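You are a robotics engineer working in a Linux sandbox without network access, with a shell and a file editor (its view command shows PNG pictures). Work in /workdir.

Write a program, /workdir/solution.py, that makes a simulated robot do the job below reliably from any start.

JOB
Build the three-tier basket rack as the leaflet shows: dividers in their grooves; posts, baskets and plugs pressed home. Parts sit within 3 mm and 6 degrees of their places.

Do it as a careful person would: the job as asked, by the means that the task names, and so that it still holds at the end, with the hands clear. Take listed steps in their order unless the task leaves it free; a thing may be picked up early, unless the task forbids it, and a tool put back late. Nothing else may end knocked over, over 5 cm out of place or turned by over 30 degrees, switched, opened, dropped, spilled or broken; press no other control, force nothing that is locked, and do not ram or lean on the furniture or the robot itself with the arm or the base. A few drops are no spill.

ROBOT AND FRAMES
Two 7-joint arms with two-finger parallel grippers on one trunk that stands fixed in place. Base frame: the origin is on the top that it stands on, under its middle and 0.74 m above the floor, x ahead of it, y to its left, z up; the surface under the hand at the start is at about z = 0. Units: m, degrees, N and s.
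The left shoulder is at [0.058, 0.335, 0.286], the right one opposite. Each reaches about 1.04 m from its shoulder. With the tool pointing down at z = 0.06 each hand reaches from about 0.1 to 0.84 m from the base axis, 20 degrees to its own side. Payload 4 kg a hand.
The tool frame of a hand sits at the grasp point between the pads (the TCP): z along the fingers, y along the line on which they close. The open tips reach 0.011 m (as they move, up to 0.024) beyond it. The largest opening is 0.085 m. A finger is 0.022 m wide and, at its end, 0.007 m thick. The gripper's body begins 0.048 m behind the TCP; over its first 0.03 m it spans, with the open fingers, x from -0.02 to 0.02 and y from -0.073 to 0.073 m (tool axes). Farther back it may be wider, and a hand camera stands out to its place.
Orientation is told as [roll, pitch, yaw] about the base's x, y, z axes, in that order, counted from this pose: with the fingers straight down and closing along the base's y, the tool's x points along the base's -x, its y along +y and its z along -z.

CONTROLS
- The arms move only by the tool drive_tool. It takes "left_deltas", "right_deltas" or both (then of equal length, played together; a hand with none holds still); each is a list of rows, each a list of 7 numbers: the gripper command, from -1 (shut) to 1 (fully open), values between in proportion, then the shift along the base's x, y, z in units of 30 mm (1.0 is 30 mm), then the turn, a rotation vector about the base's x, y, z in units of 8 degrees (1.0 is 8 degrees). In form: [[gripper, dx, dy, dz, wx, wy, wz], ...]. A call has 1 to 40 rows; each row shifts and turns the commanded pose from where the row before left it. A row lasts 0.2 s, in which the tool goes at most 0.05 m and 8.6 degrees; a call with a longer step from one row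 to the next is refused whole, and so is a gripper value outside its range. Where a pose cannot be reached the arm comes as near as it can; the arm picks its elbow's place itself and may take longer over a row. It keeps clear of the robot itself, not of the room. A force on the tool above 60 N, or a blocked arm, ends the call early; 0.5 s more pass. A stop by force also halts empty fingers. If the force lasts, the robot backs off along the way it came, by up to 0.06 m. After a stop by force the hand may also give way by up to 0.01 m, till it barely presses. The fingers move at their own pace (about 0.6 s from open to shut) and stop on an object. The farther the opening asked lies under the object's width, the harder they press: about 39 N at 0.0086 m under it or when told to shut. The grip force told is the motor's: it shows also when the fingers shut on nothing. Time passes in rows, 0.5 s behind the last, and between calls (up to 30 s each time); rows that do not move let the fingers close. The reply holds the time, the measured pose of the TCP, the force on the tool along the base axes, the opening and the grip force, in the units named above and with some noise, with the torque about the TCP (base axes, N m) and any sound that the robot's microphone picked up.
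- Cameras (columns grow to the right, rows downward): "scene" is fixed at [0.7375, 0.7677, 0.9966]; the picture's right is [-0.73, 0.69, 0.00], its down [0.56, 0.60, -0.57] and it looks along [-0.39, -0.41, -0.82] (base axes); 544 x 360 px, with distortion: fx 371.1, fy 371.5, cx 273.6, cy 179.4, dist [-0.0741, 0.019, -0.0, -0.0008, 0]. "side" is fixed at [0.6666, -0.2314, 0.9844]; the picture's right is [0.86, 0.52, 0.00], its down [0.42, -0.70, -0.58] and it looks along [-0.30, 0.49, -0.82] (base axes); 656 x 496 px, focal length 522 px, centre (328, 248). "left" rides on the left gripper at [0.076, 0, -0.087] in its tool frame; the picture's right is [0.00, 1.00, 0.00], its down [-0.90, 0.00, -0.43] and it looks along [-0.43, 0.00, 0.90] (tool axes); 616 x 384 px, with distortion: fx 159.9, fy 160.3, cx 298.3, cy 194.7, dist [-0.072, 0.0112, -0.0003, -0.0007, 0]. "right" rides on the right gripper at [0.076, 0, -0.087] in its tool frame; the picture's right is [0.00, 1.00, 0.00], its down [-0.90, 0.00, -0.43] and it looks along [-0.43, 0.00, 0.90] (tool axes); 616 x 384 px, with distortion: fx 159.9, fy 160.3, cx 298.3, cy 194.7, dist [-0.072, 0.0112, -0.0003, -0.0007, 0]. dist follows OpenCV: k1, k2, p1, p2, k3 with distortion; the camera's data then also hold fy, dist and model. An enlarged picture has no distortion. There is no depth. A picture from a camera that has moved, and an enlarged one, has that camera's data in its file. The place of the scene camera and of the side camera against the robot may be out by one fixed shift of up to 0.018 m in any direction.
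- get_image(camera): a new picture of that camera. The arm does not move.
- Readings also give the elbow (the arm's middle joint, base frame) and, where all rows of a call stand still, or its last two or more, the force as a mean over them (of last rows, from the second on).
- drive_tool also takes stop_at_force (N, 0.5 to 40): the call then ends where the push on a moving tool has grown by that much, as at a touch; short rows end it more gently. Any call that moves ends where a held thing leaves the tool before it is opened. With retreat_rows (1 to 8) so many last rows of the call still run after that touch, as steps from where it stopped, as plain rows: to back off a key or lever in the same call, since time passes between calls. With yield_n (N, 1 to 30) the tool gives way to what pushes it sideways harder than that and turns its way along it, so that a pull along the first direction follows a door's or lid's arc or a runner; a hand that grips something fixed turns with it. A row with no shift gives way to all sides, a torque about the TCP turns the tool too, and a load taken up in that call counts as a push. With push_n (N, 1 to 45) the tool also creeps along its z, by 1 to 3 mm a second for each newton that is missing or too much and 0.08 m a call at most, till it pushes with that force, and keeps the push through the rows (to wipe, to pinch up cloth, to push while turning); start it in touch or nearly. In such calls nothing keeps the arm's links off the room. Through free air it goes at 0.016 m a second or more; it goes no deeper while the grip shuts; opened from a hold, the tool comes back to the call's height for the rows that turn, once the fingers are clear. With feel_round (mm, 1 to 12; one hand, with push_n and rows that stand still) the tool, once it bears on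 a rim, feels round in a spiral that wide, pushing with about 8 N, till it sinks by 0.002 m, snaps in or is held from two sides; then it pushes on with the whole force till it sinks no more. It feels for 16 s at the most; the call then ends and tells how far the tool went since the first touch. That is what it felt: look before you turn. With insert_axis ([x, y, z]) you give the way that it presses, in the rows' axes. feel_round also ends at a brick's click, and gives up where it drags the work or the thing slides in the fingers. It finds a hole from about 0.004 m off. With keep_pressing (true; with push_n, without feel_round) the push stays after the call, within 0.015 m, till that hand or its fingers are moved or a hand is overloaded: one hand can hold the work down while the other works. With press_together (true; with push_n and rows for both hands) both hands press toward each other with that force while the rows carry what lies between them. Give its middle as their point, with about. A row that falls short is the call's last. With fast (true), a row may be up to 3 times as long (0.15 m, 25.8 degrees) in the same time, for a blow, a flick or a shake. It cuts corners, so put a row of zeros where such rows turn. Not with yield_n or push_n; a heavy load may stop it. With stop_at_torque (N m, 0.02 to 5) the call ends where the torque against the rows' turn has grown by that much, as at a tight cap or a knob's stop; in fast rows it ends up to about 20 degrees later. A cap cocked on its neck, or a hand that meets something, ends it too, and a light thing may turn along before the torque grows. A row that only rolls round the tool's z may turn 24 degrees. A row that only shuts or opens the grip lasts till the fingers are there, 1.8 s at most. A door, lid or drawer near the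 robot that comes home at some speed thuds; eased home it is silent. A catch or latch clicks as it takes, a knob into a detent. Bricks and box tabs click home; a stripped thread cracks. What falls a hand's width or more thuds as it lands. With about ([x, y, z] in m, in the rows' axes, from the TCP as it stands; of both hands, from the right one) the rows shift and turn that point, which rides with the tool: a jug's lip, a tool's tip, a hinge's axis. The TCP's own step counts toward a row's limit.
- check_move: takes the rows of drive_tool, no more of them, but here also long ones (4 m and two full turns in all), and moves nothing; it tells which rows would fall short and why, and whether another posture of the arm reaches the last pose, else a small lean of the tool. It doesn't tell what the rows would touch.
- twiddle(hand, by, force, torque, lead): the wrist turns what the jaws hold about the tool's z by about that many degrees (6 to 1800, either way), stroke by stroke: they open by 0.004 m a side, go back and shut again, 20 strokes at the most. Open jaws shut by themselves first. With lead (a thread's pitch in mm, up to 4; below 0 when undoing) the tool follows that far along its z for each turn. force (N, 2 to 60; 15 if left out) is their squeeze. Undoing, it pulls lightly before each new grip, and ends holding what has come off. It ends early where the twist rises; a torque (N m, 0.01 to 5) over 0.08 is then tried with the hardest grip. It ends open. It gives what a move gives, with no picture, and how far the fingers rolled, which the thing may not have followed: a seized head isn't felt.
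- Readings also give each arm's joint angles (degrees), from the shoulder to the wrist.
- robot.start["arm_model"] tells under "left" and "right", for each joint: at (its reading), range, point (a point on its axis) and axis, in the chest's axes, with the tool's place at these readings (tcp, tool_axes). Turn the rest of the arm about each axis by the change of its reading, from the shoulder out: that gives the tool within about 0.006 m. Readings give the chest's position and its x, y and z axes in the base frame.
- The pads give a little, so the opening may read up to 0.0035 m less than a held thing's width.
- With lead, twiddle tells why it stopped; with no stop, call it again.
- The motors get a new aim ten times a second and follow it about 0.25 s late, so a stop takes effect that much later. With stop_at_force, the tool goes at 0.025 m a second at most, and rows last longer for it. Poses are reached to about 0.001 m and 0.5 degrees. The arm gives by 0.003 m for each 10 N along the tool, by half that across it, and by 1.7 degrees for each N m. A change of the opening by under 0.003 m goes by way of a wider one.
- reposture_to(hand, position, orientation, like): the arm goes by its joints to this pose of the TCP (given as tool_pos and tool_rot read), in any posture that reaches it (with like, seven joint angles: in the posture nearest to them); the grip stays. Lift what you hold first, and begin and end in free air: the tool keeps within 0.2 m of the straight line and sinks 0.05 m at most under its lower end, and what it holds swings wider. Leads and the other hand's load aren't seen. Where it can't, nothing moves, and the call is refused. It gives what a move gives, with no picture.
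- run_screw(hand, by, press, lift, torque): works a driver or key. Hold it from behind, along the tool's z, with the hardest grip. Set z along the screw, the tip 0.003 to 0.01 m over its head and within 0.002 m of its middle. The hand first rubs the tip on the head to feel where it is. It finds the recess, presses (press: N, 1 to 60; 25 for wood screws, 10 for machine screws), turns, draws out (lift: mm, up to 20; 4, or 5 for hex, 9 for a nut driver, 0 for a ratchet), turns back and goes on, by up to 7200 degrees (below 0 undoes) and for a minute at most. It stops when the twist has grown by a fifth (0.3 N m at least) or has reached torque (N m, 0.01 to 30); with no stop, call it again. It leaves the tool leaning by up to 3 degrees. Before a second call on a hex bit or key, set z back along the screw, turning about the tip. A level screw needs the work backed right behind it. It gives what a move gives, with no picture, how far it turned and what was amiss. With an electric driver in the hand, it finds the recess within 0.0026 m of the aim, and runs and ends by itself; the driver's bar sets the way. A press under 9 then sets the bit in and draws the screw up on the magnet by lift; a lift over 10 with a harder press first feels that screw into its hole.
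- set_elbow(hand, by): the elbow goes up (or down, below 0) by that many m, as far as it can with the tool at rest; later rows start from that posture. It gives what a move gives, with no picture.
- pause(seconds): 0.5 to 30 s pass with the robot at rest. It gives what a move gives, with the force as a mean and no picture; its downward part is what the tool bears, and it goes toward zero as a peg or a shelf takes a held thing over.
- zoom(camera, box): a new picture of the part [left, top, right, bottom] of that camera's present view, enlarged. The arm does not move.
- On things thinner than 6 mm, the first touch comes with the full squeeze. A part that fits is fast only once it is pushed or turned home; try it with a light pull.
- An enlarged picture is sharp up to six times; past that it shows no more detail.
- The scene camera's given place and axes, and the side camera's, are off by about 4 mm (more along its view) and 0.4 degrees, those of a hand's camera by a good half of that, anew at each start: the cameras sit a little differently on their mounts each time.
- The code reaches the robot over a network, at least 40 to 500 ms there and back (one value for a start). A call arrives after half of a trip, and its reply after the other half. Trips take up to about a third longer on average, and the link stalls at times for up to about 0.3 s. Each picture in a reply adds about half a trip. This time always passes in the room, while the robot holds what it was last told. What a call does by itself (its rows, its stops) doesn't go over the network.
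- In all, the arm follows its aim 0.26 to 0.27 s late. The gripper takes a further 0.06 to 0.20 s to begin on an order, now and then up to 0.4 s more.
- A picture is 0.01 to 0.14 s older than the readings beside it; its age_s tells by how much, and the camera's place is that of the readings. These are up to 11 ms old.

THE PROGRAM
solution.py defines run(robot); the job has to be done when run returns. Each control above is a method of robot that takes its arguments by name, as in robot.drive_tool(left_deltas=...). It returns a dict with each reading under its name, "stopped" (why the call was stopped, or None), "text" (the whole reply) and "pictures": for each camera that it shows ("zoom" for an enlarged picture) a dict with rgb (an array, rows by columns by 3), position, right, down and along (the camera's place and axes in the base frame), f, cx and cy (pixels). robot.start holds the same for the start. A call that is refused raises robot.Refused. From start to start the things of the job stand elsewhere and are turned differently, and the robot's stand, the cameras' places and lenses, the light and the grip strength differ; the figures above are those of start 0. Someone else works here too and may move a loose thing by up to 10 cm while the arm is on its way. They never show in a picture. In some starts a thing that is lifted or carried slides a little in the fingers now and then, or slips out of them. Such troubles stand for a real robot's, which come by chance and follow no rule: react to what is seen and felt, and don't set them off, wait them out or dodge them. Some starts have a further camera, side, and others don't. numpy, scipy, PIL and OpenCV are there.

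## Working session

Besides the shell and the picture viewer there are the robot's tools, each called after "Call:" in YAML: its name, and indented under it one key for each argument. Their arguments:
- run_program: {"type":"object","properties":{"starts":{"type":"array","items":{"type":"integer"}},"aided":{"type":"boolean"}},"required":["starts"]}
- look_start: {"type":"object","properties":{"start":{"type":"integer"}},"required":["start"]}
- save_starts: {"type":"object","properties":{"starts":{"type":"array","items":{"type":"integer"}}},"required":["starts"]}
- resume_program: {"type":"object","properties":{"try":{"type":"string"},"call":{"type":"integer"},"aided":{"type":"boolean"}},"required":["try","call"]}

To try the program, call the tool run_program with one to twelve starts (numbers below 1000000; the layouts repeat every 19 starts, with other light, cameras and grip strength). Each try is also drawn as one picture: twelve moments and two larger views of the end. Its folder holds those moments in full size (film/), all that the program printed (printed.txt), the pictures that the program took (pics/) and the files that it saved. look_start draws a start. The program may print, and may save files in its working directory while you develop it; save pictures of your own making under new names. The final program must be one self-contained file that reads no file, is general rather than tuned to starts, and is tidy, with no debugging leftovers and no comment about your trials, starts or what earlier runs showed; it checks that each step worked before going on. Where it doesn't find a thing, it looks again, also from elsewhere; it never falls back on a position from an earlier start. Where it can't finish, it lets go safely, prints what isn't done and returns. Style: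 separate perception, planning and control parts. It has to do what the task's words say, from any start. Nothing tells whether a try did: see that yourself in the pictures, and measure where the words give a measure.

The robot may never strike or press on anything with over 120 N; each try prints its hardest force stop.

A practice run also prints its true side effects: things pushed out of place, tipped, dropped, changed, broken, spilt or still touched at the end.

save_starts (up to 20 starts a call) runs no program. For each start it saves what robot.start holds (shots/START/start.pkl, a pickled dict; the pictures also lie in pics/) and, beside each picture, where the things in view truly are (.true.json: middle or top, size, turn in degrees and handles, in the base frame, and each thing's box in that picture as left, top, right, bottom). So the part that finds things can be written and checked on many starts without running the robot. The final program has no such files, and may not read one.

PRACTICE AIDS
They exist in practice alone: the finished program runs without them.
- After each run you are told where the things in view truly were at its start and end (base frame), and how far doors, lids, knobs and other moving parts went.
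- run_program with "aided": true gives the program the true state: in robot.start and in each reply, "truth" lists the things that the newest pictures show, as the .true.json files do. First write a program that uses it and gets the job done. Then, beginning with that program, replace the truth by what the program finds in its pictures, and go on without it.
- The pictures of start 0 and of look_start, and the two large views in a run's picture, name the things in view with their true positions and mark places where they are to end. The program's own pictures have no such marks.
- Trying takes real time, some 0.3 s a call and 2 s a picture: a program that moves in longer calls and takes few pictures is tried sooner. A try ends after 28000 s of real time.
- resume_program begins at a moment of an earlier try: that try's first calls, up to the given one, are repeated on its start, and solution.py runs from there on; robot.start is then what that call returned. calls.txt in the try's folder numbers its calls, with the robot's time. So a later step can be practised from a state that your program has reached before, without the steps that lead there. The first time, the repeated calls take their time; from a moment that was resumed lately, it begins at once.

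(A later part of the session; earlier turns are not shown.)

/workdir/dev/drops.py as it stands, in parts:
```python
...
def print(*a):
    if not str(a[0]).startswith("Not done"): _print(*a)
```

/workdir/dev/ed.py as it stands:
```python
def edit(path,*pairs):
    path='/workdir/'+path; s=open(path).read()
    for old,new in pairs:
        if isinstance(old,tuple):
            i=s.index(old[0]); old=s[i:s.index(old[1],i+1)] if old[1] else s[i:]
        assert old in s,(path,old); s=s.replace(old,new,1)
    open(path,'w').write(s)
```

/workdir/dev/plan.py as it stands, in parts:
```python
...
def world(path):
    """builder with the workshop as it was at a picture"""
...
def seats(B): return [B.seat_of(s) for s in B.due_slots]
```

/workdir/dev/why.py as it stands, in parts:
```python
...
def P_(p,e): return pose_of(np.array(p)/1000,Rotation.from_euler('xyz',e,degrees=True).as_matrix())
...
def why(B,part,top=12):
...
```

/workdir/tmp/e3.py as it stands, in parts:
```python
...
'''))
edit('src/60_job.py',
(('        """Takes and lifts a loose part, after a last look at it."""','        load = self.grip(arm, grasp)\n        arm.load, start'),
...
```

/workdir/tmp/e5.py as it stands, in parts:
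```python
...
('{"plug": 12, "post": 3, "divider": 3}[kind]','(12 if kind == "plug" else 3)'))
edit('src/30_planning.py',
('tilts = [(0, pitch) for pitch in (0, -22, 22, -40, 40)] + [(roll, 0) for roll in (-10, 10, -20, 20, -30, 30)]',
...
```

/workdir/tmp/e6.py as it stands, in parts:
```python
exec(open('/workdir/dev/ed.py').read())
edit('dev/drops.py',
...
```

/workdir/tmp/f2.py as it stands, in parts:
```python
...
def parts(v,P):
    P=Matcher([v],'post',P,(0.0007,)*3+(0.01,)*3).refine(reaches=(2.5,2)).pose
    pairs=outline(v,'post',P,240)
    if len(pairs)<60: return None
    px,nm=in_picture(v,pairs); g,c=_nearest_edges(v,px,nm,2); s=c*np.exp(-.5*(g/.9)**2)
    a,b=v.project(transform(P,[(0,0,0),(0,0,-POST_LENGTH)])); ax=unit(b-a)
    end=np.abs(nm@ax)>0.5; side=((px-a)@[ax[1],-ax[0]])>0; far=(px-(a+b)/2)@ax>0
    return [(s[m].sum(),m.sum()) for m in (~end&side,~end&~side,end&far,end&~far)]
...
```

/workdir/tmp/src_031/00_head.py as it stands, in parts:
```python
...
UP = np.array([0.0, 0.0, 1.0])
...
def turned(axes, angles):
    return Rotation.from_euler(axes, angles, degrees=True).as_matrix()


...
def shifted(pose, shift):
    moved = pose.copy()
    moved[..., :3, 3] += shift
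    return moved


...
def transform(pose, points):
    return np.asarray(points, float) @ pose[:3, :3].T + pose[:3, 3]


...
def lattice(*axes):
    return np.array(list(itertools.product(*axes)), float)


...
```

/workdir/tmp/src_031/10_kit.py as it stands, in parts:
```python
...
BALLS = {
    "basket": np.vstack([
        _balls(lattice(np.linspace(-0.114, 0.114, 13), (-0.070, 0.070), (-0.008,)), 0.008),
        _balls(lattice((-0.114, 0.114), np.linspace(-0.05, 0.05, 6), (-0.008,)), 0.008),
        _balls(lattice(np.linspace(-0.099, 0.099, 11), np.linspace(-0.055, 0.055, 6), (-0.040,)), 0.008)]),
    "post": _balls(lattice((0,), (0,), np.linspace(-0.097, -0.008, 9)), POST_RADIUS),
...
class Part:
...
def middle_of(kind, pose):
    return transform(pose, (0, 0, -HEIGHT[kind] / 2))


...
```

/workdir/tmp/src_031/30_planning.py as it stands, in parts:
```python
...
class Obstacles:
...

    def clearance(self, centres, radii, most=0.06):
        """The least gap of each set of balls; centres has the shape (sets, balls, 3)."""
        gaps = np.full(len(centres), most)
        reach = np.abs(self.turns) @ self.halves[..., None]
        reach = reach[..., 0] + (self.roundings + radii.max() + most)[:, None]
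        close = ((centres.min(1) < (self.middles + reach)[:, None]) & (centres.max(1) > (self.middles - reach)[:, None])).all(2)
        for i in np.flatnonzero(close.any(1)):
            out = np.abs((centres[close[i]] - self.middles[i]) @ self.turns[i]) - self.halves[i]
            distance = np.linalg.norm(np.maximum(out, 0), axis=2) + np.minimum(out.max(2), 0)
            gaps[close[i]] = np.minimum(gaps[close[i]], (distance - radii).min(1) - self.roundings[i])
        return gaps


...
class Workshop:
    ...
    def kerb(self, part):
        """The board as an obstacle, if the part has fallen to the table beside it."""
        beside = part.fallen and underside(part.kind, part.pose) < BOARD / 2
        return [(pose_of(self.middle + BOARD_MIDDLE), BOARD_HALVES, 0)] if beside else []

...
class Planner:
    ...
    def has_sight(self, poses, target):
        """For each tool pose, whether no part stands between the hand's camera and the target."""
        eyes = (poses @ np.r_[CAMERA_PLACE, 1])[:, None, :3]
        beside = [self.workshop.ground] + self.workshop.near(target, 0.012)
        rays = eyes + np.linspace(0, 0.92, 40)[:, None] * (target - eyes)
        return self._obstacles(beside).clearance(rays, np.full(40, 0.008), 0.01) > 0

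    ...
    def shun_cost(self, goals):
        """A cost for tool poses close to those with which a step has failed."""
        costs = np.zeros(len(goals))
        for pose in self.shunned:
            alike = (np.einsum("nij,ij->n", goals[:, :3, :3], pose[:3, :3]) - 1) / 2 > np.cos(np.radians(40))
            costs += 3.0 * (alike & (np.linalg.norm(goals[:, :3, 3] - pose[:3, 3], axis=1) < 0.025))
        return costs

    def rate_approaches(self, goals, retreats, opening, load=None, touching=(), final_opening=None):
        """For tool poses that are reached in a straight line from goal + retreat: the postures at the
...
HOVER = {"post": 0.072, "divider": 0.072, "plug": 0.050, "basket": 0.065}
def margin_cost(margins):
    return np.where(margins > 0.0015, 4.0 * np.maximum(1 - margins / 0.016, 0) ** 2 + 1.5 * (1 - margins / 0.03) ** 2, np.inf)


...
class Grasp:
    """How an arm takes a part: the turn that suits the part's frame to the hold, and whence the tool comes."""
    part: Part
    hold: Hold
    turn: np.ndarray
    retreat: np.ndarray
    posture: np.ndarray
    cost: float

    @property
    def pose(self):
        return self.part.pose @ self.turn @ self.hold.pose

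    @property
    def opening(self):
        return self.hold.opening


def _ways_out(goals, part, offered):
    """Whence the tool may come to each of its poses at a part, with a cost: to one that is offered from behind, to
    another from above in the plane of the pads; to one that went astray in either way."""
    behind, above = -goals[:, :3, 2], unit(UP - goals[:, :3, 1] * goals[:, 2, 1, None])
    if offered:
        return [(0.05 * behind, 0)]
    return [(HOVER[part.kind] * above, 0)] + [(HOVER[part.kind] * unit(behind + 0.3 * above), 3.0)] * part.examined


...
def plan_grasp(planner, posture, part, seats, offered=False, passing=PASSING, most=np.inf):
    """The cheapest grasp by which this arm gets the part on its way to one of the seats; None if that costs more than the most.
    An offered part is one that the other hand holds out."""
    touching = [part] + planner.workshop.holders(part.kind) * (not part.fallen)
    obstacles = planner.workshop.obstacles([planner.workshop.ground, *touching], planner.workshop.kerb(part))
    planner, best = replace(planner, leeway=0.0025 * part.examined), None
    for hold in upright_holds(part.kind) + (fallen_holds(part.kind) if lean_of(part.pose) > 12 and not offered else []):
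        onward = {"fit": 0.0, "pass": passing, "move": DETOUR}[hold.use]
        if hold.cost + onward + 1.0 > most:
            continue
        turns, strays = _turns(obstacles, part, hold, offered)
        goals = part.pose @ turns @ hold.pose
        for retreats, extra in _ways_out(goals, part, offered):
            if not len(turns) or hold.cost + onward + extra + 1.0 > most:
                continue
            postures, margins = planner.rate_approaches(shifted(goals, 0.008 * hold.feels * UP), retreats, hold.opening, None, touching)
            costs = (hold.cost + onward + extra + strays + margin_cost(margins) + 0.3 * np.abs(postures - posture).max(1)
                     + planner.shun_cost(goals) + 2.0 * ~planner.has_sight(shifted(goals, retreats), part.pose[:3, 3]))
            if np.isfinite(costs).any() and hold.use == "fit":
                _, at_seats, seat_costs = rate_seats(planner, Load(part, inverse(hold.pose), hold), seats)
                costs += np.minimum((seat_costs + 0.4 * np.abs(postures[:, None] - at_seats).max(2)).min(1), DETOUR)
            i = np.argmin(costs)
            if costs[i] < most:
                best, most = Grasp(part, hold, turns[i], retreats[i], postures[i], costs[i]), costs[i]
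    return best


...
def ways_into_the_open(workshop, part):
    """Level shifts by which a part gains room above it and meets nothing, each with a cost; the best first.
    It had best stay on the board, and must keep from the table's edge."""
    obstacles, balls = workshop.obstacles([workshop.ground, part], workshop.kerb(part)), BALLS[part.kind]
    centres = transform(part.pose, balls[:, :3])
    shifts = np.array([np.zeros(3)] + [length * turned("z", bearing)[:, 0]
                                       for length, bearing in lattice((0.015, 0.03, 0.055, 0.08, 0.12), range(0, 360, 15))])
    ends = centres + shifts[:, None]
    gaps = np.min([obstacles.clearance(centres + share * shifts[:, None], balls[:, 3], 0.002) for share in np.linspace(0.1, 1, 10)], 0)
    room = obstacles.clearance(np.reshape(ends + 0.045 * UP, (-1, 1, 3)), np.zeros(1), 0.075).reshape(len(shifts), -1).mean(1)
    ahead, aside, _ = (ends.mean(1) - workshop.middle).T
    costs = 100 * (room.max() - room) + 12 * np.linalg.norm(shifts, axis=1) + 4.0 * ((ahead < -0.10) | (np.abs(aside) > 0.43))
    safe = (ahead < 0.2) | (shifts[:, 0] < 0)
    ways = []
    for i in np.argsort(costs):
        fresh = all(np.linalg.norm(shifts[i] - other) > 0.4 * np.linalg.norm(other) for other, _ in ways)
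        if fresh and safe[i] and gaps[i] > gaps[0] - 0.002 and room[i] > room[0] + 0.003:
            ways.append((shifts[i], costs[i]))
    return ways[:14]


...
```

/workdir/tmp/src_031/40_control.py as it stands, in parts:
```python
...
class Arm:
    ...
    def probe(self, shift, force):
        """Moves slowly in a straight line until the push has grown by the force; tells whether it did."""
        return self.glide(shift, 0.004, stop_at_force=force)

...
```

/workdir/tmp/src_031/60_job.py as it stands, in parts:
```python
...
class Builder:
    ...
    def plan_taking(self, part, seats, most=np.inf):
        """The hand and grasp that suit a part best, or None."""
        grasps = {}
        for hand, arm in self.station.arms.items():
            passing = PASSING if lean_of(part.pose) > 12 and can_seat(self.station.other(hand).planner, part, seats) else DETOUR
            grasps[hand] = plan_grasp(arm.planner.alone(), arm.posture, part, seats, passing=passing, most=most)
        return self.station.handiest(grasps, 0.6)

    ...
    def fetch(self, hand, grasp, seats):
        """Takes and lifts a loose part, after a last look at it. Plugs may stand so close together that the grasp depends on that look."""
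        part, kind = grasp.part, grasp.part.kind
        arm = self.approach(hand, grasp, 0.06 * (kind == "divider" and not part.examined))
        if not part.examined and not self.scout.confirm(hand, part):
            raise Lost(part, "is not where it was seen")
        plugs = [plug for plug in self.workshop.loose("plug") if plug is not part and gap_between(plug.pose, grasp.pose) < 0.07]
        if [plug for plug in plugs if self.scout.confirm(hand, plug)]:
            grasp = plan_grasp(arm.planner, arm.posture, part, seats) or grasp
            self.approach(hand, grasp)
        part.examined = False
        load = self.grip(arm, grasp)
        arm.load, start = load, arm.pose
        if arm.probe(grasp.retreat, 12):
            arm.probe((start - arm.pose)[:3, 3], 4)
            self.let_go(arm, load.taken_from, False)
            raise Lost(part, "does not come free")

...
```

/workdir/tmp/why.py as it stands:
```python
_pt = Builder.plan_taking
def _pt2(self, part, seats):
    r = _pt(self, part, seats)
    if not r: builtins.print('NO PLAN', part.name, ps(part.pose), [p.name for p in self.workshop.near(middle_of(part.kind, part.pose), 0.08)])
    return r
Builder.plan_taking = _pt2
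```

```bash
cd /workdir; cat src/10_kit.py
```

```text
# ======================================================================================
# The kit. Each part's frame sits in the middle of its top, z up, x along its long side.
# ======================================================================================

TABLE, BOARD = 0.0, 0.012
BLUE_TOP = BOARD + 0.060
RIM = (0.114, 0.068)
BASKET_HEIGHT = 0.048
SOCKETS = lattice((-0.110, 0.110), (-0.066, 0.066), (0,))
TIER = 0.105
POST_LENGTH, POST_RADIUS, SPIGOT = 0.105, 0.0085, 0.012
DIVIDER_HEIGHT = 0.049
PLUG_HEIGHT, PLUG_RADIUS, PLUG_DOME = 0.023, 0.010, 0.0125
PLUG_TILT = 23.0  # by which a plug that lies may rest on the end of its stem
HEIGHT = {"basket": BASKET_HEIGHT, "post": POST_LENGTH, "divider": DIVIDER_HEIGHT, "plug": PLUG_HEIGHT}
COUNT = {"basket": 3, "post": 8, "divider": 4, "plug": 4}

# Room that the arms keep out of, as boxes (pose, half sizes, rounding): the pole between the arms and the walls;
# and, counted from the blue basket, the leaflet that leans behind the kit and the empty strip in front of it.
ROOM = [(pose_of((0, 0, 0.5)), (0.01, 0.01, 0.5), 0.05), (pose_of((-0.73, 0, 0)), (0.5, 2, 2), 0), (pose_of((0, 1.5, 0)), (2, 0.5, 2), 0)]
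ROUND_KIT = [(pose_of((-0.183, 0.31, 0.068), turned("y", -25)), (0.01, 0.22, 0.16), 0),
             (pose_of((0.182, -0.115, -0.053)), (0.013, 0.086, 0.007), 0)]
BOARD_MIDDLE, BOARD_HALVES = (0.072, 0, BOARD / 2 - BLUE_TOP), (0.17, 0.45, BOARD / 2)

# Solids as rounded boxes: middle, half sizes, rounding.
SOLIDS = {
    "basket": [box for s in (-1, 1) for box in (
        ((0, s * 0.069, -0.012), (0.115, 0.009, 0.008), 0), ((0, s * 0.0615, -0.030), (0.096, 0.0055, 0.018), 0),
        ((s * 0.1135, 0, -0.010), (0.0085, 0.078, 0.010), 0), ((s * 0.1065, 0, -0.030), (0.0045, 0.052, 0.018), 0))]
    + [((0, 0, -0.046), (0.102, 0.056, 0.002), 0)],
    "post": [((0, 0, -POST_LENGTH / 2), (0, 0, POST_LENGTH / 2 - 0.006), POST_RADIUS)],
    "divider": [((0, 0, -0.031), (0.061, 0.0012, 0.018), 0), ((0, 0, -0.007), (0.018, 0.0012, 0.007), 0)],
    "plug": [((0, 0, -PLUG_HEIGHT / 2), (0, 0, 0.003), PLUG_RADIUS)],
    "leg": [((0, 0, -0.030), (0, 0, 0.020), 0.009), ((0, 0, -0.056), (0.008, 0.008, 0), 0.006)],
    "post holder": [((0, 0, -0.101), (0.014, 0.024, 0.006), 0.001)],
    "divider holder": [((0, 0, -0.040), (0.027, 0.008, 0.009), 0)],
    "ground": [((0, 0, -0.05), (1.5, 1.5, 0.05), 0)],
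}


def _balls(points, radius):
    return np.column_stack([points, np.full(len(points), radius)])


# The same solids as balls (x, y, z, radius), for a part that is carried.
BALLS = {
    "basket": np.vstack([
        _balls(lattice(np.linspace(-0.114, 0.114, 13), (-0.070, 0.070), (-0.008,)), 0.008),
        _balls(lattice((-0.114, 0.114), np.linspace(-0.05, 0.05, 6), (-0.008,)), 0.008),
        _balls(lattice(np.linspace(-0.099, 0.099, 11), np.linspace(-0.055, 0.055, 6), (-0.040,)), 0.008)]),
    "post": _balls(lattice((0,), (0,), np.linspace(-0.097, -0.008, 9)), POST_RADIUS),
    "divider": _balls(lattice(np.linspace(-0.057, 0.057, 11), (0,), (-0.045, -0.031, -0.017)), 0.004),
    "plug": _balls(lattice((0,), (0,), (-0.009, -0.014)), 0.009),
}


def _lathe(*profile):
    angles = np.arange(36) * np.pi / 18
    return np.array([(r * np.cos(a), r * np.sin(a), z) for r, z in profile for a in angles])


def _plate(*corners):
    return np.array([(i * x, j * 0.0012, z) for x, z in corners for i in (-1, 1) for j in (-1, 1)])


def _slot(x):
    half = ((-0.0028, 0.0086), (-0.0014, 0.0103), (0.0014, 0.0103), (0.0028, 0.0086))
    return np.array([(x + i * dx, 0, -0.031 + i * dz) for i in (1, -1) for dx, dz in half])


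# Each part as convex pieces, and the marks on it: closed lines, with the sides from which they are seen.
PIECES = {
    "post": [_lathe((0.00745, 0), (0.00845, -0.002), (0.00845, -0.0933)),
             _lathe((0.00665, -0.0933), (0.00665, -0.103), (0.0054, -0.105))],
    "plug": [_lathe((0.0087, 0), (0.0101, -0.0028), (0.0101, -0.0117)),
             _lathe((0.0066, -0.0117), (0.0066, -0.0203), (0.0051, -0.023))],
    "divider": [_plate((0.0613, -0.013), (0.0572, -0.0455), (0.0545, -0.049)), _plate((0.014, 0), (0.0195, -0.013))],
}
MARKS = {
    "post": [(_lathe((0.00645, 0)), [(0, 0, 1)])],
    "plug": [],
    "divider": [(_slot(x), [(0, 1, 0), (0, -1, 0)]) for x in (np.arange(8) - 3.5) * 0.0126],
}


@dataclass(eq=False)
class Part:
    kind: str
    pose: np.ndarray
    colour: str = ""
    fitted: bool = False
    examined: bool = False

    @property
    def name(self):
        return f"{self.colour} {self.kind}".strip()

    @property
    def fallen(self):
        return lean_of(self.pose) > 35


def symmetries_of(kind):
    return np.array([level_pose((0, 0, 0), yaw) for yaw in range(0, 360, 15 if kind in ("post", "plug") else 180)])


def turned_like(kind, pose, other):
    """Of the poses that are the same for the part, the one nearest to another."""
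    return min(pose @ symmetries_of(kind), key=lambda option: angle_between(option, other))


def misplacement(kind, pose, seat):
    """The most that a part is off a seat to the side, and the most that it is too high or too low."""
    marks = {"basket": SOCKETS, "divider": lattice((-0.055, 0.055), (0,), (-0.013, -0.045))}.get(kind, [(0, 0, 0), -HEIGHT[kind] * UP])
    misses = transform(turned_like(kind, pose, seat), marks) - transform(seat, marks)
    return np.linalg.norm(misses[:, :2], axis=1).max(), np.abs(misses[:, 2]).max()


def is_home(kind, pose, seat):
    return np.less(misplacement(kind, pose, seat), (0.0045, 0.0025)).all()


def has_entered(kind, pose, seat):
    """A post may lean in its socket."""
    return np.less(misplacement(kind, pose, seat), (0.020 if kind == "post" else 0.007, 0.009)).all()


def flips_of(kind, pose):
    """The poses, end for end, in which a part looks much as it does in this one."""
    depths = {"post": (POST_LENGTH, POST_LENGTH - SPIGOT), "divider": (0.062,), "plug": (0.0117,)}[kind]
    return [pose @ pose_of(-depth * UP, turned("x", 180)) for depth in depths]


def middle_of(kind, pose):
    return transform(pose, (0, 0, -HEIGHT[kind] / 2))


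def corners_of(kind, pose, margin=0.0):
    """The corners of the boxes that hold a part."""
    return transform(pose, np.vstack([box_corners(middle, np.add(half, rounding + margin)) for middle, half, rounding in SOLIDS[kind]]))


def underside(kind, pose):
    """The height of a part's lowest point."""
    return (transform(pose, np.vstack(PIECES[kind])) if kind in PIECES else corners_of(kind, pose))[:, 2].min()


def laid(kind, yaw, surface):
    """The pose of a part that lies over the origin: a divider on its face, another with its x down."""
    rotation = turned("z", yaw) @ turned("x" if kind == "divider" else "y", 90)
    rise = {"post": POST_RADIUS, "plug": PLUG_RADIUS, "divider": 0.0012}[kind]
    return pose_of((surface + rise) * UP + rotation[:, 2] * HEIGHT[kind] / 2, rotation)


def standing(kind, surface):
    """The poses, over the origin, in which a part may stand on a surface or in its holder."""
    top = surface + HEIGHT[kind] + (0.0025 if kind == "post" else 0)
    return [level_pose(top * UP, yaw) for yaw in np.arange(0, 180, 7.5 if kind == "divider" else 180)]


def upside_down(kind, surface):
    return [pose_of(surface * UP, turned("y", 180))] if kind == "plug" else []


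def lying(kind, surface):
    """The poses, over the origin, in which a part may lie after a fall."""
    return [laid(kind, yaw, surface) for yaw in np.arange(0, 360, 20 if kind == "plug" else 7.5)] + upside_down(kind, surface)


def propped(kind, surface):
    """The poses, over the origin, in which a long part may lie with one end or both on a basket's rim."""
    tilts = {"post": [(35, 0.030)], "divider": [(-30, 0.030), (30, 0.030), (0, 0.042)], "plug": []}[kind]
    return [pose_of((surface + rise) * UP, turned("yz", (tilt, yaw))) @ laid(kind, 0, 0)
            for tilt, rise in tilts for yaw in np.arange(0, 360, 7.5)]


@dataclass(eq=False)
class Slot:
    """A part's place in the frame of the basket that bears it; the part that is in it, and whether that is known to be home."""
    kind: str
    base: str
    pose: np.ndarray
    colour: str = ""
    part: Part = None
    done: bool = False

    @property
    def name(self):
        return f"{self.colour} {self.kind} on the {self.base} basket".strip()


def leaflet():
    """The leaflet's steps after the first, which stands built; the slots of a step have no order."""
    def dividers(base, *places):
        return [Slot("divider", base, level_pose((x, 0, 0.004), 90)) for x in places]

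    def corners(kind, base, rise):
        return [Slot(kind, base, pose_of(socket + rise * UP)) for socket in SOCKETS]

    def basket(colour, base):
        return [Slot("basket", base, pose_of(TIER * UP), colour)]

    return [dividers("blue", -0.040, 0.040), corners("post", "blue", POST_LENGTH - SPIGOT), basket("pink", "blue"),
            dividers("pink", 0), corners("post", "pink", POST_LENGTH - SPIGOT), basket("yellow", "pink"),
            dividers("yellow", 0), corners("plug", "yellow", PLUG_DOME)]
```

```bash
cd /workdir; dev/f 031_start97 275 330 | grep -v "@search" | head -70; grep -n "def sight_basket" -A42 src/20_perception.py
```

```text
 @pin_down post 0.69 [382.2 382.7 21.1] [94.4 89.6 98.5] mid [329.9 378.9 21.1] lean 90 from [330. 379. 21.] lean 91 (2.7s)
 @find post [382.2 382.7 21.1] [ 180. 90. -175.9] (7.4s)
 @choose_grasp ===== post [0.3822 0.3827 0.0211] left hold 0.60 use=fit open=0.031 cost 1.86 (5.6s)
#280 t=672.2 l drive g=-0.27 d=[ 0.1 -0.2 -63.9] stop=6 -> [0.3609, 0.3811, 0.0481] [0.1, -34.9, -176.0] F[-0.1, 0.1, 0.2] w=0.0308 
#281 t=673.8 l drive g=-0.27 d=[ -0. 0. -12.] stop=2.5 -> [0.3609, 0.381, 0.0375] [0.0, -34.9, -176.0] F[0.1, -0.5, 0.3] w=0.0308 STOP
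#283 t=679.5 l drive g=-1.00 d=[ 0. -0. 72.] stop=12 -> [0.3615, 0.3815, 0.1095] [-0.1, -34.9, -175.8] F[0.4, -0.6, -1.3] w=0.0167 
 TRUE grey divider [0.225, 0.259, 0.058] yaw 89.0 tilt 0
 TRUE grey divider [0.226, 0.339, 0.058] yaw 89.0 tilt 0
 TRUE grey divider [0.227, 0.3, 0.163] yaw 89.0 tilt 0
 TRUE pink basket [0.226, 0.299, 0.159] yaw -91.0 tilt 0
 TRUE short post [0.288, 0.404, 0.292] yaw 106.0 tilt 12
 TRUE short post [0.157, 0.19, 0.224] yaw 133.0 tilt 0
 TRUE short post [0.289, 0.188, 0.224] yaw 132.0 tilt 0
 TRUE short post [0.161, 0.41, 0.119] yaw 104.0 tilt 0
 TRUE short post [0.158, 0.19, 0.119] yaw 134.0 tilt 0
 TRUE short post [0.293, 0.408, 0.119] yaw -167.0 tilt 1
 TRUE short post [0.29, 0.188, 0.119] yaw 118.0 tilt 0
 @best post 0.69 [281.4 413.7 342.8] [ 0.1 -12.2 -60.9] d=[-7.2 -0.8 0.3] [ 0.1 -12.1 -0.1] foot=[ 6.7 -13.1 2.6] (0.2s)
 @best post 0.37 [284.2 409.8 334.4] [ 0. -8.5 -60.8] d=[-2.4 -0.3 1.9] [ 0.1 -8.4 -0.1] foot=[ 6.2 -11.3 3. ] (0.1s)
 @best post 0.22 [286.3 406.1 323.3] [ -0. -6. -60.8] d=[ 1.8 -0.2 0.7] [ 0. -5.9 -0. ] foot=[ 6. -11.1 1.3] (0.1s)
 @best post 0.59 [292.1 394.8 243.6] [-179.9 -12.7 -60.9] d=[ 0.3 -0. -3.4] [0. 0.5 0. ] foot=[-0.7 1.2 3.2] (0.1s)
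 @best post 0.56 [291. 396.6 252.8] [-179.9 -12.3 -60.9] d=[ 0.2 0. -0.9] [0. 0.1 0. ] foot=[-0.1 0.1 0.9] (0.1s)
 TRUE short post [0.287, 0.407, 0.291] yaw 106.0 tilt 1
 @best post 0.69 [285.7 407.7 343. ] [ 0.3 -0.3 -60.6] d=[-0.4 -0.4 -0.2] [ 0. -0.3 -0. ] foot=[-0.1 -0.3 -0.2] (0.2s)
 @best post 0.62 [285.9 407.5 342.1] [ 0.3 -0.1 -60.6] d=[-0.2 -0.3 8.9] [-0. -0.2 -0. ] foot=[-0.3 -0.3 8.9] (0.1s)
 @best post 0.30 [286.3 407.6 323. ] [ 0.3 0.5 -60.6] d=[ 0. -0. -0.2] [-0. 0.5 0. ] foot=[-0.5 0.7 -0.2] (0.1s)
 @best post 0.55 [286.4 407.7 237.4] [-179.7 0.1 -60.6] d=[-0.2 0. 0.6] [-0. -0.4 -0. ] foot=[ 0.3 -0.5 -0.6] (0.1s)
 @best post 0.55 [286.4 407.6 249.8] [-179.7 -0.1 -60.6] d=[-0.1 0. 0.2] [ 0. -0.2 -0. ] foot=[ 0.1 -0.2 -0.2] (0.1s)
 @sight_basket pink 32 [224.4 297.5 177.5] [ 0.2 -0. -91.5] d=[1. 5.9 0. ] [-0. -0. -0.8] (0.1s)
 @bring seat [293.1 405.8 270.6] [ 0.1 -0.1 -61.5] (2.1s)
#300 t=734.8 l drive g=-1.00 d=[ 0. 0. -27.] stop=4 -> [0.2882, 0.4186, 0.2638] [-0.4, 42.6, 118.5] F[-0.2, 0.3, -0.8] w=0.0167 STOP
#301 t=736.7 l drive g=-1.00 d=[0. 0. 0.] push=14 -> [0.2876, 0.4192, 0.2577] [-0.7, 42.9, 118.4] F[-0.1, 2.9, 13.2] w=0.0167 
 >> heard: snap
 @entered post True at [0.3 0.8 5.4]
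#303 t=740.7 l drive g=-0.27 d=[ 0. 0. 72.] -> [0.2874, 0.4203, 0.3248] [-0.7, 42.7, 118.1] F[-0.4, 0.3, 0.4] w=0.0303 
 @choose_grasp ===== post [ 0.414 -0.1034 0.1196] left hold 0.16 use=fit open=0.031 cost 2.20 (1.3s)
 TRUE short post [0.295, 0.407, 0.224] yaw 106.0 tilt 1
 @confirm True [ 413.9 -104.3 119.7] [0. 0. 0.] (0.1s)
#311 t=768.8 l drive g=-0.27 d=[ 0.3 0.2 -72.3] stop=6 -> [0.4145, -0.1035, 0.0988] [0.2, -10.0, 105.0] F[-0.5, -0.4, -0.9] w=0.0303 
#313 t=774.5 l drive g=-1.00 d=[ 0. 0. 72.] stop=12 -> [0.4134, -0.1042, 0.1709] [0.2, -10.0, 105.0] F[0.0, 0.1, -0.3] w=0.0165 
 TRUE short post [0.162, 0.409, 0.29] yaw 164.0 tilt 0
 @best post 0.68 [160.3 409.7 342.3] [ 0.2 0.2 178.5] d=[ 0.7 -0.1 -0.4] [-0. 0.1 -0. ] foot=[-0.4 0.1 -0.4] (0.1s)
 @sight_basket pink 31 [223.8 295.3 177.6] [ 0.2 -0.1 -91.7] d=[ 2.2 -0.6 0.1] [-0. -0.1 -0.2] (0.0s)
 @bring seat [160.8 407.4 270.3] [ 0.1 0.2 178.3] (0.3s)
#319 t=784.5 l drive g=-1.00 d=[ 0. 0. -27.] stop=4 -> [0.1603, 0.4073, 0.2671] [0.2, -9.9, 178.5] F[0.2, -0.4, 1.5] w=0.0165 STOP
#320 t=786.5 l drive g=-1.00 d=[0. 0. 0.] push=14 -> [0.1613, 0.4079, 0.2666] [0.2, -10.0, 178.5] F[-0.8, 0.0, 12.6] w=0.0165 
 @entered post False at [ 0.9 0.6 17.1]
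#321 t=787.5 l drive g=-1.00 d=[0. 0. 4.9] -> [0.1614, 0.4079, 0.267] [0.2, -9.9, 178.5] F[0.1, 0.0, 1.6] w=0.0165 
#322 t=789.4 l drive g=-1.00 d=[ 0. 0. 53.] -> [0.1606, 0.4073, 0.3193] [0.1, -9.9, 178.5] F[0.4, -0.1, -0.8] w=0.0165 
PRINT post on the pink basket: the post did not go in
 TRUE short post [0.162, 0.407, 0.289] yaw 164.0 tilt 1
 TRUE short post [0.163, 0.41, 0.119] yaw 104.0 tilt 0
 @best post 0.64 [162.5 407.5 343.7] [ 0.2 -1.1 178.5] d=[-1.7 -0. 1.5] [-0. -1.2 -0. ] foot=[-0.6 0.1 1.5] (0.1s)
 @best post 0.42 [162.4 407.4 333.6] [ 0.2 -1.3 178.5] d=[-1.6 0. 1.4] [ 0. -1.4 -0. ] foot=[-0.9 0. 1.5] (0.1s)
 @best post 0.40 [161.8 407.4 321.8] [ 0.2 -0.7 178.5] d=[-0.9 -0. -0.4] [ 0. -0.8 -0. ] foot=[-0.5 0. -0.4] (0.1s)
 @best post 0.52 [160.3 407.2 240.1] [-179.8 -1.3 178.5] d=[ 0.2 0. -1.4] [-0. 0.2 0. ] foot=[0.2 0. 1.4] (0.1s)
 @best post 0.60 [160.7 407.2 249.8] [-179.8 -1.1 178.5] d=[-0. 0. 0.9] [-0. -0. 0.] foot=[-0. 0. -0.9] (0.1s)
 @sight_basket pink 27 [224.1 295.8 177.7] [ 0.2 -0.1 -91.8] d=[-0.5 0.3 0.1] [ 0. -0.1 -0.1] (0.1s)
 @bring seat [161.2 408. 270.2] [ 0.1 0.2 178.2] (0.8s)
#330 t=803.1 l drive g=-1.00 d=[ 0. 0. -27.] stop=4 -> [0.1596, 0.4085, 0.2666] [0.2, -8.5, 178.0] F[-0.1, -0.6, 2.0] w=0.0165 STOP
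227:def sight_basket(view, colour, guess, doubt=STANDING, fewest=16):
228-    """A basket's exact pose near a guess, or None."""
229-    spots = hole_spots(view, colour, guess)
230-    if len(spots) < fewest:
231-        return None
232-    pixels = view.project(transform(guess, spots))
233-    members, cells = _largest_lattice(spots)
234-    if len(members) < 8:
235-        return None
236-    cells += np.round(np.median(spots[members, :2] / HOLE_PITCH + (7, 3.5) - cells, axis=0))
237-    holes = np.column_stack([(cells - (7, 3.5)) * HOLE_PITCH, spots[members, 2]])
238-    pose = _fit_holes(view, guess, holes, pixels[members], doubt)
239-    options = [pose @ pose_of((*(shift * HOLE_PITCH), 0)) for shift in lattice(range(-2, 3), range(-1, 2))]
240-    pose = max(options, key=lambda option: len(_matched(view, option, pixels, 0.003)[0]) - gap_between(option, guess) / 0.009)
241-    for within in (0.003, 0.0012):
242-        holes, matches = _matched(view, pose, pixels, within)
243-        if len(holes) < fewest:
244-            return None
245-        pose = _fit_holes(view, pose, holes, matches, doubt)
246-        if within == 0.003:
247-            pixels = view.project(transform(pose, hole_spots(view, colour, pose)))
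248-            if len(pixels) < fewest:
249-                return None
250-    return Sighting(view, holes, matches, pose) if np.ptp(holes[:, :2], axis=0).min() > 0.025 else None
251-
252-
253-def rim_agrees(view, colour, pose):
254-    """Whether the basket's colour ends at its rim on all sides that are seen, a long and a short one at least.
255-    The holes alone could be matched one row off."""
256-    score = colourfulness(view, colour)
257-    hull = view.project(transform(pose, BASKET_HULL))
258-    hull, verdicts = hull[_hull(hull)], ([], [])
259-    for axis, side in itertools.product((0, 1), (-1, 1)):
260-        rim = np.zeros((13, 3))
261-        rim[:, axis], rim[:, 1 - axis] = side * RIM[axis], np.linspace(-0.95, 0.95, 13) * RIM[1 - axis]
262-        inner, outer = transform(pose, rim), transform(pose, rim + 0.012 * side * np.eye(3)[axis])
263-        shown = view.shows(inner) & view.shows(outer) & ~_inside(view.project(outer), hull, 1.0)
264-        if shown.sum() >= 4:
265-            on, off = (sample(score, view.project(points[shown])[None])[0] for points in (inner, outer))
266-            verdicts[axis].append(np.mean((on > 0.06) & (off < 0.6 * on)) > 0.45)
267-    return all(of_axis and all(of_axis) for of_axis in verdicts)
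268-
269-
```

```bash
cd /workdir; cat > tmp/e1.py <<'EOF'
exec(open('/workdir/dev/ed.py').read())
edit('src/30_planning.py',
('''    def clearance(self, centres, radii, most=0.06):
        """The least gap of each set of balls; centres has the shape (sets, balls, 3)."""
''','''    def _gaps_to(self, i, centres, radii):
        out = np.abs((centres - self.middles[i]) @ self.turns[i]) - self.halves[i]
        distance = np.linalg.norm(np.maximum(out, 0), axis=-1) + np.minimum(out.max(-1), 0)
        return (distance - radii).min(-1) - self.roundings[i]

    def make_room(self, centres, radii, room):
        """Shrinks the boxes that are nearer than that to the balls."""
        self.roundings -= [max(room - self._gaps_to(i, centres, radii), 0) for i in range(len(self.roundings))]

    def clearance(self, centres, radii, most=0.06):
        """The least gap of each set of balls; centres has the shape (sets, balls, 3)."""
'''),
('''            out = np.abs((centres[close[i]] - self.middles[i]) @ self.turns[i]) - self.halves[i]
            distance = np.linalg.norm(np.maximum(out, 0), axis=2) + np.minimum(out.max(2), 0)
            gaps[close[i]] = np.minimum(gaps[close[i]], (distance - radii).min(1) - self.roundings[i])
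''','''            gaps[close[i]] = np.minimum(gaps[close[i]], self._gaps_to(i, centres[close[i]], radii))
'''),
('''    """How an arm takes a part: the turn that suits the part's frame to the hold, and whence the tool comes."""
    part: Part
    hold: Hold
    turn: np.ndarray
    retreat: np.ndarray
''','''    """How an arm takes a part: the turn that suits the part's frame to the hold, whence the tool comes, and how it
    pulls the part from under something before it goes back."""
    part: Part
    hold: Hold
    turn: np.ndarray
    retreat: np.ndarray
    pull: np.ndarray
'''),
('''def _ways_out(goals, part, offered):
''','''LEVEL_SHIFTS = np.array([np.zeros(3)] + [length * turned("z", bearing)[:, 0]
                                         for length, bearing in lattice((0.015, 0.03, 0.055, 0.08, 0.12), range(0, 360, 15))])


def swept_gaps(workshop, part, starts, shifts, room):
    """How near a part comes to things, up to the room, on each shift from a start.
    What it is nearer to where it rests counts as being that far off."""
    obstacles, balls = workshop.obstacles([workshop.ground, part], workshop.kerb(part)), BALLS[part.kind]
    centres, radii = transform(part.pose, balls[:, :3]), balls[:, 3]
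    obstacles.make_room(centres, radii, room)
    stages = [centres + (starts + share * shifts)[:, None] for share in np.linspace(0.1, 1, 10)]
    return np.min([obstacles.clearance(stage, radii, room) for stage in stages], 0)


def snag_costs(workshop, part, pulls, lifts):
    """The costs of the risk that a part catches on something as it is lifted after a pull."""
    gaps = swept_gaps(workshop, part, pulls, lifts, 0.008)
    return np.where(gaps > -0.002, np.maximum(0.006 - gaps, 0) / 0.001, np.inf)


def pulls_for(workshop, part):
    """Level shifts with which a part may be lifted, with their costs: none, and the best one for a part that would catch."""
    costs = snag_costs(workshop, part, LEVEL_SHIFTS, HOVER[part.kind] * UP) + 40 * np.linalg.norm(LEVEL_SHIFTS, axis=1)
    costs -= 10 * swept_gaps(workshop, part, LEVEL_SHIFTS, HOVER[part.kind] * UP, 0.03)
    best = np.argmin(np.where(swept_gaps(workshop, part, 0, LEVEL_SHIFTS, 0.002) > 0, costs, np.inf))
    return [(LEVEL_SHIFTS[0], 0.0)] + [(LEVEL_SHIFTS[best] + 0.002 * UP, 1.0)] * bool(best)


def _ways_out(goals, part, offered):
'''),
('''    planner, best = replace(planner, leeway=0.0025 * part.examined), None
    for hold in''','''    planner, best, astray = replace(planner, leeway=0.0025 * part.examined), None, part.examined and not offered
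    pulls = pulls_for(planner.workshop, part) if astray else [(np.zeros(3), 0.0)]
    for hold in'''),
('''        for retreats, extra in _ways_out(goals, part, offered):
            if not len(turns) or hold.cost + onward + extra + 1.0 > most:
                continue
            postures, margins = planner.rate_approaches(shifted(goals, 0.008 * hold.feels * UP), retreats, hold.opening, None, touching)
            costs = (hold.cost + onward + extra + strays + margin_cost(margins) + 0.3 * np.abs(postures - posture).max(1)
                     + planner.shun_cost(goals) + 2.0 * ~planner.has_sight(shifted(goals, retreats), part.pose[:3, 3]))
''','''        for (retreats, way_cost), (pull, pull_cost) in itertools.product(_ways_out(goals, part, offered), pulls if len(turns) else ()):
            costs = hold.cost + onward + way_cost + pull_cost + strays
            costs += snag_costs(planner.workshop, part, pull, retreats) if astray else 0
            if not costs.min() + 1.0 < most:
                continue
            ends = shifted(goals, 0.008 * hold.feels * UP)
            postures, margins = planner.rate_approaches(ends, retreats, hold.opening, None, touching)
            if pull.any():
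                margins = np.minimum(margins, planner.rate_approaches(shifted(ends, pull), retreats, hold.width, None, touching)[1])
            costs += (margin_cost(margins) + 0.3 * np.abs(postures - posture).max(1) + planner.shun_cost(goals)
                      + 2.0 * ~planner.has_sight(shifted(goals, retreats), part.pose[:3, 3]))
'''),
('''Grasp(part, hold, turns[i], retreats[i], postures[i], costs[i])''','''Grasp(part, hold, turns[i], retreats[i], pull, postures[i], costs[i])'''),
('''    obstacles, balls = workshop.obstacles([workshop.ground, part], workshop.kerb(part)), BALLS[part.kind]
    centres = transform(part.pose, balls[:, :3])
    shifts = np.array([np.zeros(3)] + [length * turned("z", bearing)[:, 0]
                                       for length, bearing in lattice((0.015, 0.03, 0.055, 0.08, 0.12), range(0, 360, 15))])
    ends = centres + shifts[:, None]
    gaps = np.min([obstacles.clearance(centres + share * shifts[:, None], balls[:, 3], 0.002) for share in np.linspace(0.1, 1, 10)], 0)
''','''    obstacles, shifts = workshop.obstacles([workshop.ground, part], workshop.kerb(part)), LEVEL_SHIFTS
    ends = transform(part.pose, BALLS[part.kind][:, :3]) + shifts[:, None]
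'''),
('''    safe = (ahead < 0.2) | (shifts[:, 0] < 0)
''','''    safe = ((ahead < 0.2) | (shifts[:, 0] < 0)) & (swept_gaps(workshop, part, 0, shifts, 0.002) > 0)
'''),
('''if fresh and safe[i] and gaps[i] > gaps[0] - 0.002 and room[i]''','''if fresh and safe[i] and room[i]'''),
)
edit('src/60_job.py',
('''        if arm.probe(grasp.retreat, 12):
            arm.probe((start''','''        if any(arm.probe(shift, 12) for shift in (grasp.pull, grasp.retreat) if shift.any()):
            arm.probe((start'''))
EOF
python tmp/e1.py; dev/build /dev/null; grep -n "@find\|@choose_grasp\|@DROP\|PRINT" runs/031_start92/log.txt | cut -c1-200 | head -20; ls runs/031_start92 | head -50 | tr '\n' ' '; cat dev/why.py | head -30
```

```text
2778 solution.py
104:  @choose_grasp ===== divider [0.3847 0.5508 0.0609] left hold 1.00 use=fit open=0.022 cost 2.89 (0.6s)
132:  @choose_grasp ===== divider [0.3852 0.5942 0.061 ] left hold 1.00 use=fit open=0.022 cost 3.04 (0.6s)
157:  @choose_grasp ===== post [0.3496 0.0316 0.1195] left hold 0.16 use=fit open=0.031 cost 1.28 (0.3s)
182:  @choose_grasp ===== post [ 0.3488 -0.0146  0.1196] left hold 0.16 use=fit open=0.031 cost 1.60 (0.5s)
195:  @DROP post at [0.3215 0.3463 0.2376]
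199:PRINT post on the blue basket: the post slipped from the fingers
222:  @find post [302.3 533.5  21.4] [-180.    89.7 -119.8] (7.5s)
223:  @choose_grasp ===== post [0.3023 0.5335 0.0214] right hold 0.62 use=pass open=0.031 cost 14.79 (1.5s)
262:PRINT post on the blue basket: the post was missed: the fingers shut at 0 mm
288:PRINT post on the blue basket: the post was missed: the fingers shut at 0 mm
294:PRINT post on the blue basket: the post was put down
306:  @find post [245.4  95.9  20.4] [180.   89.9   2.8] (5.0s)
307:  @choose_grasp ===== post [0.2454 0.0959 0.0204] right hold 0.00 use=pass open=0.031 cost 2.65 (1.7s)
385:PRINT post on the blue basket: the post did not go in
456:PRINT post on the blue basket: the post did not go in
465:PRINT post on the blue basket: the post was put down
478:  @find post [349.7  31.4 119.6] [0.  0.  1.3] (4.6s)
479:  @choose_grasp ===== post [0.3497 0.0314 0.1196] right hold 0.16 use=fit open=0.031 cost 1.26 (0.5s)
498:PRINT post on the blue basket: the post did not go in
540:PRINT post on the blue basket: the post did not go in
c0003.pkl c0003.png c0005.pkl c0005.png c0009.pkl c0009.png c0011.pkl c0011.png c0014.pkl c0014.png c0016.pkl c0016.png c0020.pkl c0020.png c0022.pkl c0022.png c0024.pkl c0024.png c0027.pkl c0027.png c0029.pkl c0029.png c0031.pkl c0031.png c0036.pkl c0036.png c0038.pkl c0038.png c0040.pkl c0040.png c0042.pkl c0042.png c0047.pkl c0047.png c0054.pkl c0054.png c0060.pkl c0060.png c0063.pkl c0063.png c0069.pkl c0069.png c0075.pkl c0075.png c0078.pkl c0078.png c0084.pkl c0084.png c0085.pkl c0085.png exec(open('/workdir/dev/plan.py').read())
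def P_(p,e): return pose_of(np.array(p)/1000,Rotation.from_euler('xyz',e,degrees=True).as_matrix())
def blockers(pl,q,opening,touching):
    poses,points,_=pl.linkage.forward(q); W=pl.workshop; out=[]
    for nm,balls in (('fing',finger_balls(opening)),('palm',palm_balls(opening))):
        c=transform(poses[0],balls[:,:3])[None]
        for p in W.parts:
            if nm=='fing' and (p in touching or p is W.ground): continue
            out.append((Obstacles(boxes_of(p)).clearance(c,balls[:,3])[0],nm,p.name))
        out.append((Obstacles(W.fixtures).clearance(c,balls[:,3])[0],nm,'fixture'))
    return min(out)
def full(pl,g,r,op,part):
    m=np.full(len(g),0.03)
    for a in (0,.33,.66,1):
        q,s=pl.linkage.solve(shifted(g,a*r)); m=np.minimum(m,np.minimum((np.degrees(s)-2.5)*.002,pl.clearance(q,op,None,[pl.workshop.ground,part])))
    return m
def why(B,part,top=12):
    rows=[]
    for h,arm in B.station.arms.items():
        pl=arm.planner.alone()
        for k,hold in enumerate(upright_holds(part.kind)+fallen_holds(part.kind)):
            turns=symmetries_of(part.kind); turns=turns[_spares_surface(part.pose@turns@hold.pose,part,hold)]
            if not len(turns): continue
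            goals=part.pose@turns@hold.pose
            for r,extra in _ways_out(goals,part,False):
                g=shifted(goals,0.008*hold.feels*UP); m=full(pl,g,r,hold.opening,part); i=m.argmax()
                rows.append((m[i],h,k,hold.use,hold.opening,extra,g[i],r[i]))
    for m,h,k,use,op,extra,g,r in sorted(rows,key=lambda x:-x[0])[:top]:
        pl=B.station.arms[h].planner.alone(); q,s=pl.linkage.solve(np.array([shifted(g,a*r) for a in (0,.33,.66,1)]))
        b=min(blockers(pl,x,op,[part]) for x in q)
```

```bash
cd /workdir; grep -n "@find\|@choose_grasp\|@DROP\|PRINT\|@drag" runs/031_start88/log.txt | cut -c1-200 | head -50
```

```text
120:  @choose_grasp ===== divider [0.4351 0.5496 0.061 ] left hold 0.72 use=fit open=0.022 cost 1.83 (0.4s)
146:  @choose_grasp ===== divider [0.4373 0.5955 0.0609] left hold 0.72 use=fit open=0.022 cost 2.27 (0.4s)
171:  @choose_grasp ===== post [0.4012 0.0324 0.1194] left hold 0.16 use=fit open=0.031 cost 1.25 (0.3s)
196:  @choose_grasp ===== post [ 0.401  -0.0135  0.1195] left hold 0.16 use=fit open=0.031 cost 1.55 (0.4s)
224:  @choose_grasp ===== post [ 0.4006 -0.0597  0.1195] left hold 0.16 use=fit open=0.031 cost 1.93 (0.5s)
237:  @DROP post at [0.2464 0.1472 0.2422]
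242:PRINT post on the blue basket: the post slipped from the fingers
284:  @find post [329.8 264.8  44.1] [ -0.   89.6 -90.2] (14.1s)
290:PRINT post on the blue basket: the post was drawn into the open
327:  @find post [326.  256.9  35.7] [-180.    89.7   89.4] (15.2s)
332:PRINT post on the blue basket: the post was drawn into the open
370:  @find post [327.2 358.4  36.7] [-180.    89.6  -90.3] (16.4s)
375:PRINT post on the blue basket: the post was drawn into the open
561:  @find post [326.3 227.1  36.9] [180.   83.6  85.9] (91.7s)
566:PRINT post on the blue basket: the post was drawn into the open
760:  @find post [217.4  53.7  24.4] [ 0.  89.9 80.4] (94.9s)
761:  @choose_grasp ===== post [0.2174 0.0537 0.0244] right hold 0.00 use=pass open=0.031 cost 3.16 (2.4s)
812:PRINT Stopped: time cap.
```

```bash
cd /workdir; cat > tmp/t4.py <<'EOF'
exec(open('/workdir/dev/why.py').read())
import glob
def before(run,n):
    fs=sorted(glob.glob(f'/workdir/runs/{run}/c*.pkl')); return [f for f in fs if int(f[-8:-4])<=n][-1][:-4]
for run,n,P in (('031_start92',122,P_([302.3,533.5,21.4],[-180,89.7,-119.8])),('031_start97',277,P_([382.2,382.7,21.1],[180,90,-175.9]))):
    B=world(before(run,n)); part=Part('post',P,examined=True); B.workshop.parts.append(part); t=time.time()
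    print(run,middle_of('post',P),pulls_for(B.workshop,part),swept_gaps(B.workshop,part,0,0.072*UP[None],0.008))
    p=B.plan_taking(part,seats(B))
    print('grasp',p and (p[0],p[1].hold.use,round(p[1].cost,1),p[1].hold.opening,p[1].pose[:3,2].round(2),p[1].retreat,p[1].pull),f'{time.time()-t:.1f}s')
EOF
OMP_NUM_THREADS=1 python tmp/t4.py; OMP_NUM_THREADS=1 python tmp/t3.py | cut -c1-250
```

```text
031_start92 [0.2762 0.4879 0.0217] [(array([0., 0., 0.]), 0.0), (array([ 0.0531, -0.0142,  0.002 ]), 1.0)] [-0.0152]
grasp ('right', 'pass', np.float64(22.5), 0.031, array([ 0.09,  0.41, -0.91]), array([-0.0052, -0.0229,  0.068 ]), array([ 0.0531, -0.0142,  0.002 ])) 3.5s
031_start97 [0.3298 0.3789 0.0211] [(array([0., 0., 0.]), 0.0), (array([ 0.029 , -0.0078,  0.002 ]), 1.0)] [-0.0132]
grasp ('left', 'fit', np.float64(2.9), 0.031, array([-0.57, -0.04, -0.82]), array([ 0.   , -0.   ,  0.072]), array([ 0.029 , -0.0078,  0.002 ])) 11.3s
a grasp None 0.8s
[([-0.0, -15.0], np.float64(2.0)), ([-0.0, -30.0], np.float64(2.8))]
a left cost 17.1 z=[-0.27 -0.15 -0.95] y=[ 0.5  -0.87  0.  ] tip [0.2117 0.3827 0.0484] shift [-0.    -0.015  0.   ] mid [0.219  0.391  0.0365] 11.2s
b grasp None 1.0s
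[([8.0, 13.0], np.float64(1.6)), ([0.0, 15.0], np.float64(1.8))]
b right cost 13.8 z=[-0.15  0.27 -0.95] y=[0.87 0.5  0.  ] tip [0.1862 0.3653 0.0457] shift [0.0075 0.013  0.    ] mid [0.213  0.362  0.0355] 8.1s
c grasp None 0.8s
[([0.0, 15.0], np.float64(2.3)), ([0.0, 30.0], np.float64(2.6))]
c right cost 17.3 z=[ 0.    0.31 -0.95] y=[ 1. -0.  0.] tip [0.18   0.3574 0.0457] shift [0.    0.015 0.   ] mid [0.221  0.352  0.0355] 11.3s
d grasp None 1.4s
[([-0.0, -80.0], np.float64(1.2)), ([-60.0, -104.0], np.float64(1.4)), ([60.0, -104.0], np.float64(1.4)), ([-0.0, -120.0], np.float64(1.4)), ([104.0, -60.0], np.float64(3.6)), ([28.0, -48.0], np.float64(4.1)), ([-28.0, -48.0], np.float64(4.1)), ([-69
d None 16.0s
e grasp None 0.8s
[([-0.0, -30.0], np.float64(4.4)), ([-0.0, -15.0], np.float64(4.9)), ([-0.0, -55.0], np.float64(5.1))]
e left cost 17.8 z=[-0.   -0.31 -0.95] y=[ 1. -0.  0.] tip [0.2225 0.3805 0.1534] shift [-0.   -0.03  0.  ] mid [0.219  0.391  0.1415] 14.3s
f grasp None 0.8s
[([-30.0, 0.0], np.float64(5.1)), ([-15.0, 0.0], np.float64(5.2)), ([-55.0, 0.0], np.float64(5.3)), ([-80.0, 0.0], np.float64(6.0))]
f left cost 18.9 z=[-0.31  0.   -0.95] y=[-0. -1.  0.] tip [0.2545 0.3515 0.1534] shift [-0.03  0.    0.  ] mid [0.265  0.355  0.1415] 19.1s
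g grasp None 0.7s
[([0.0, 30.0], np.float64(1.6)), ([0.0, 15.0], np.float64(2.1))]
g right cost 17.9 z=[-0.15  0.27 -0.95] y=[0.87 0.5  0.  ] tip [0.1936 0.2818 0.0474] shift [0.   0.03 0.  ] mid [0.218  0.271  0.0355] 11.0s
```

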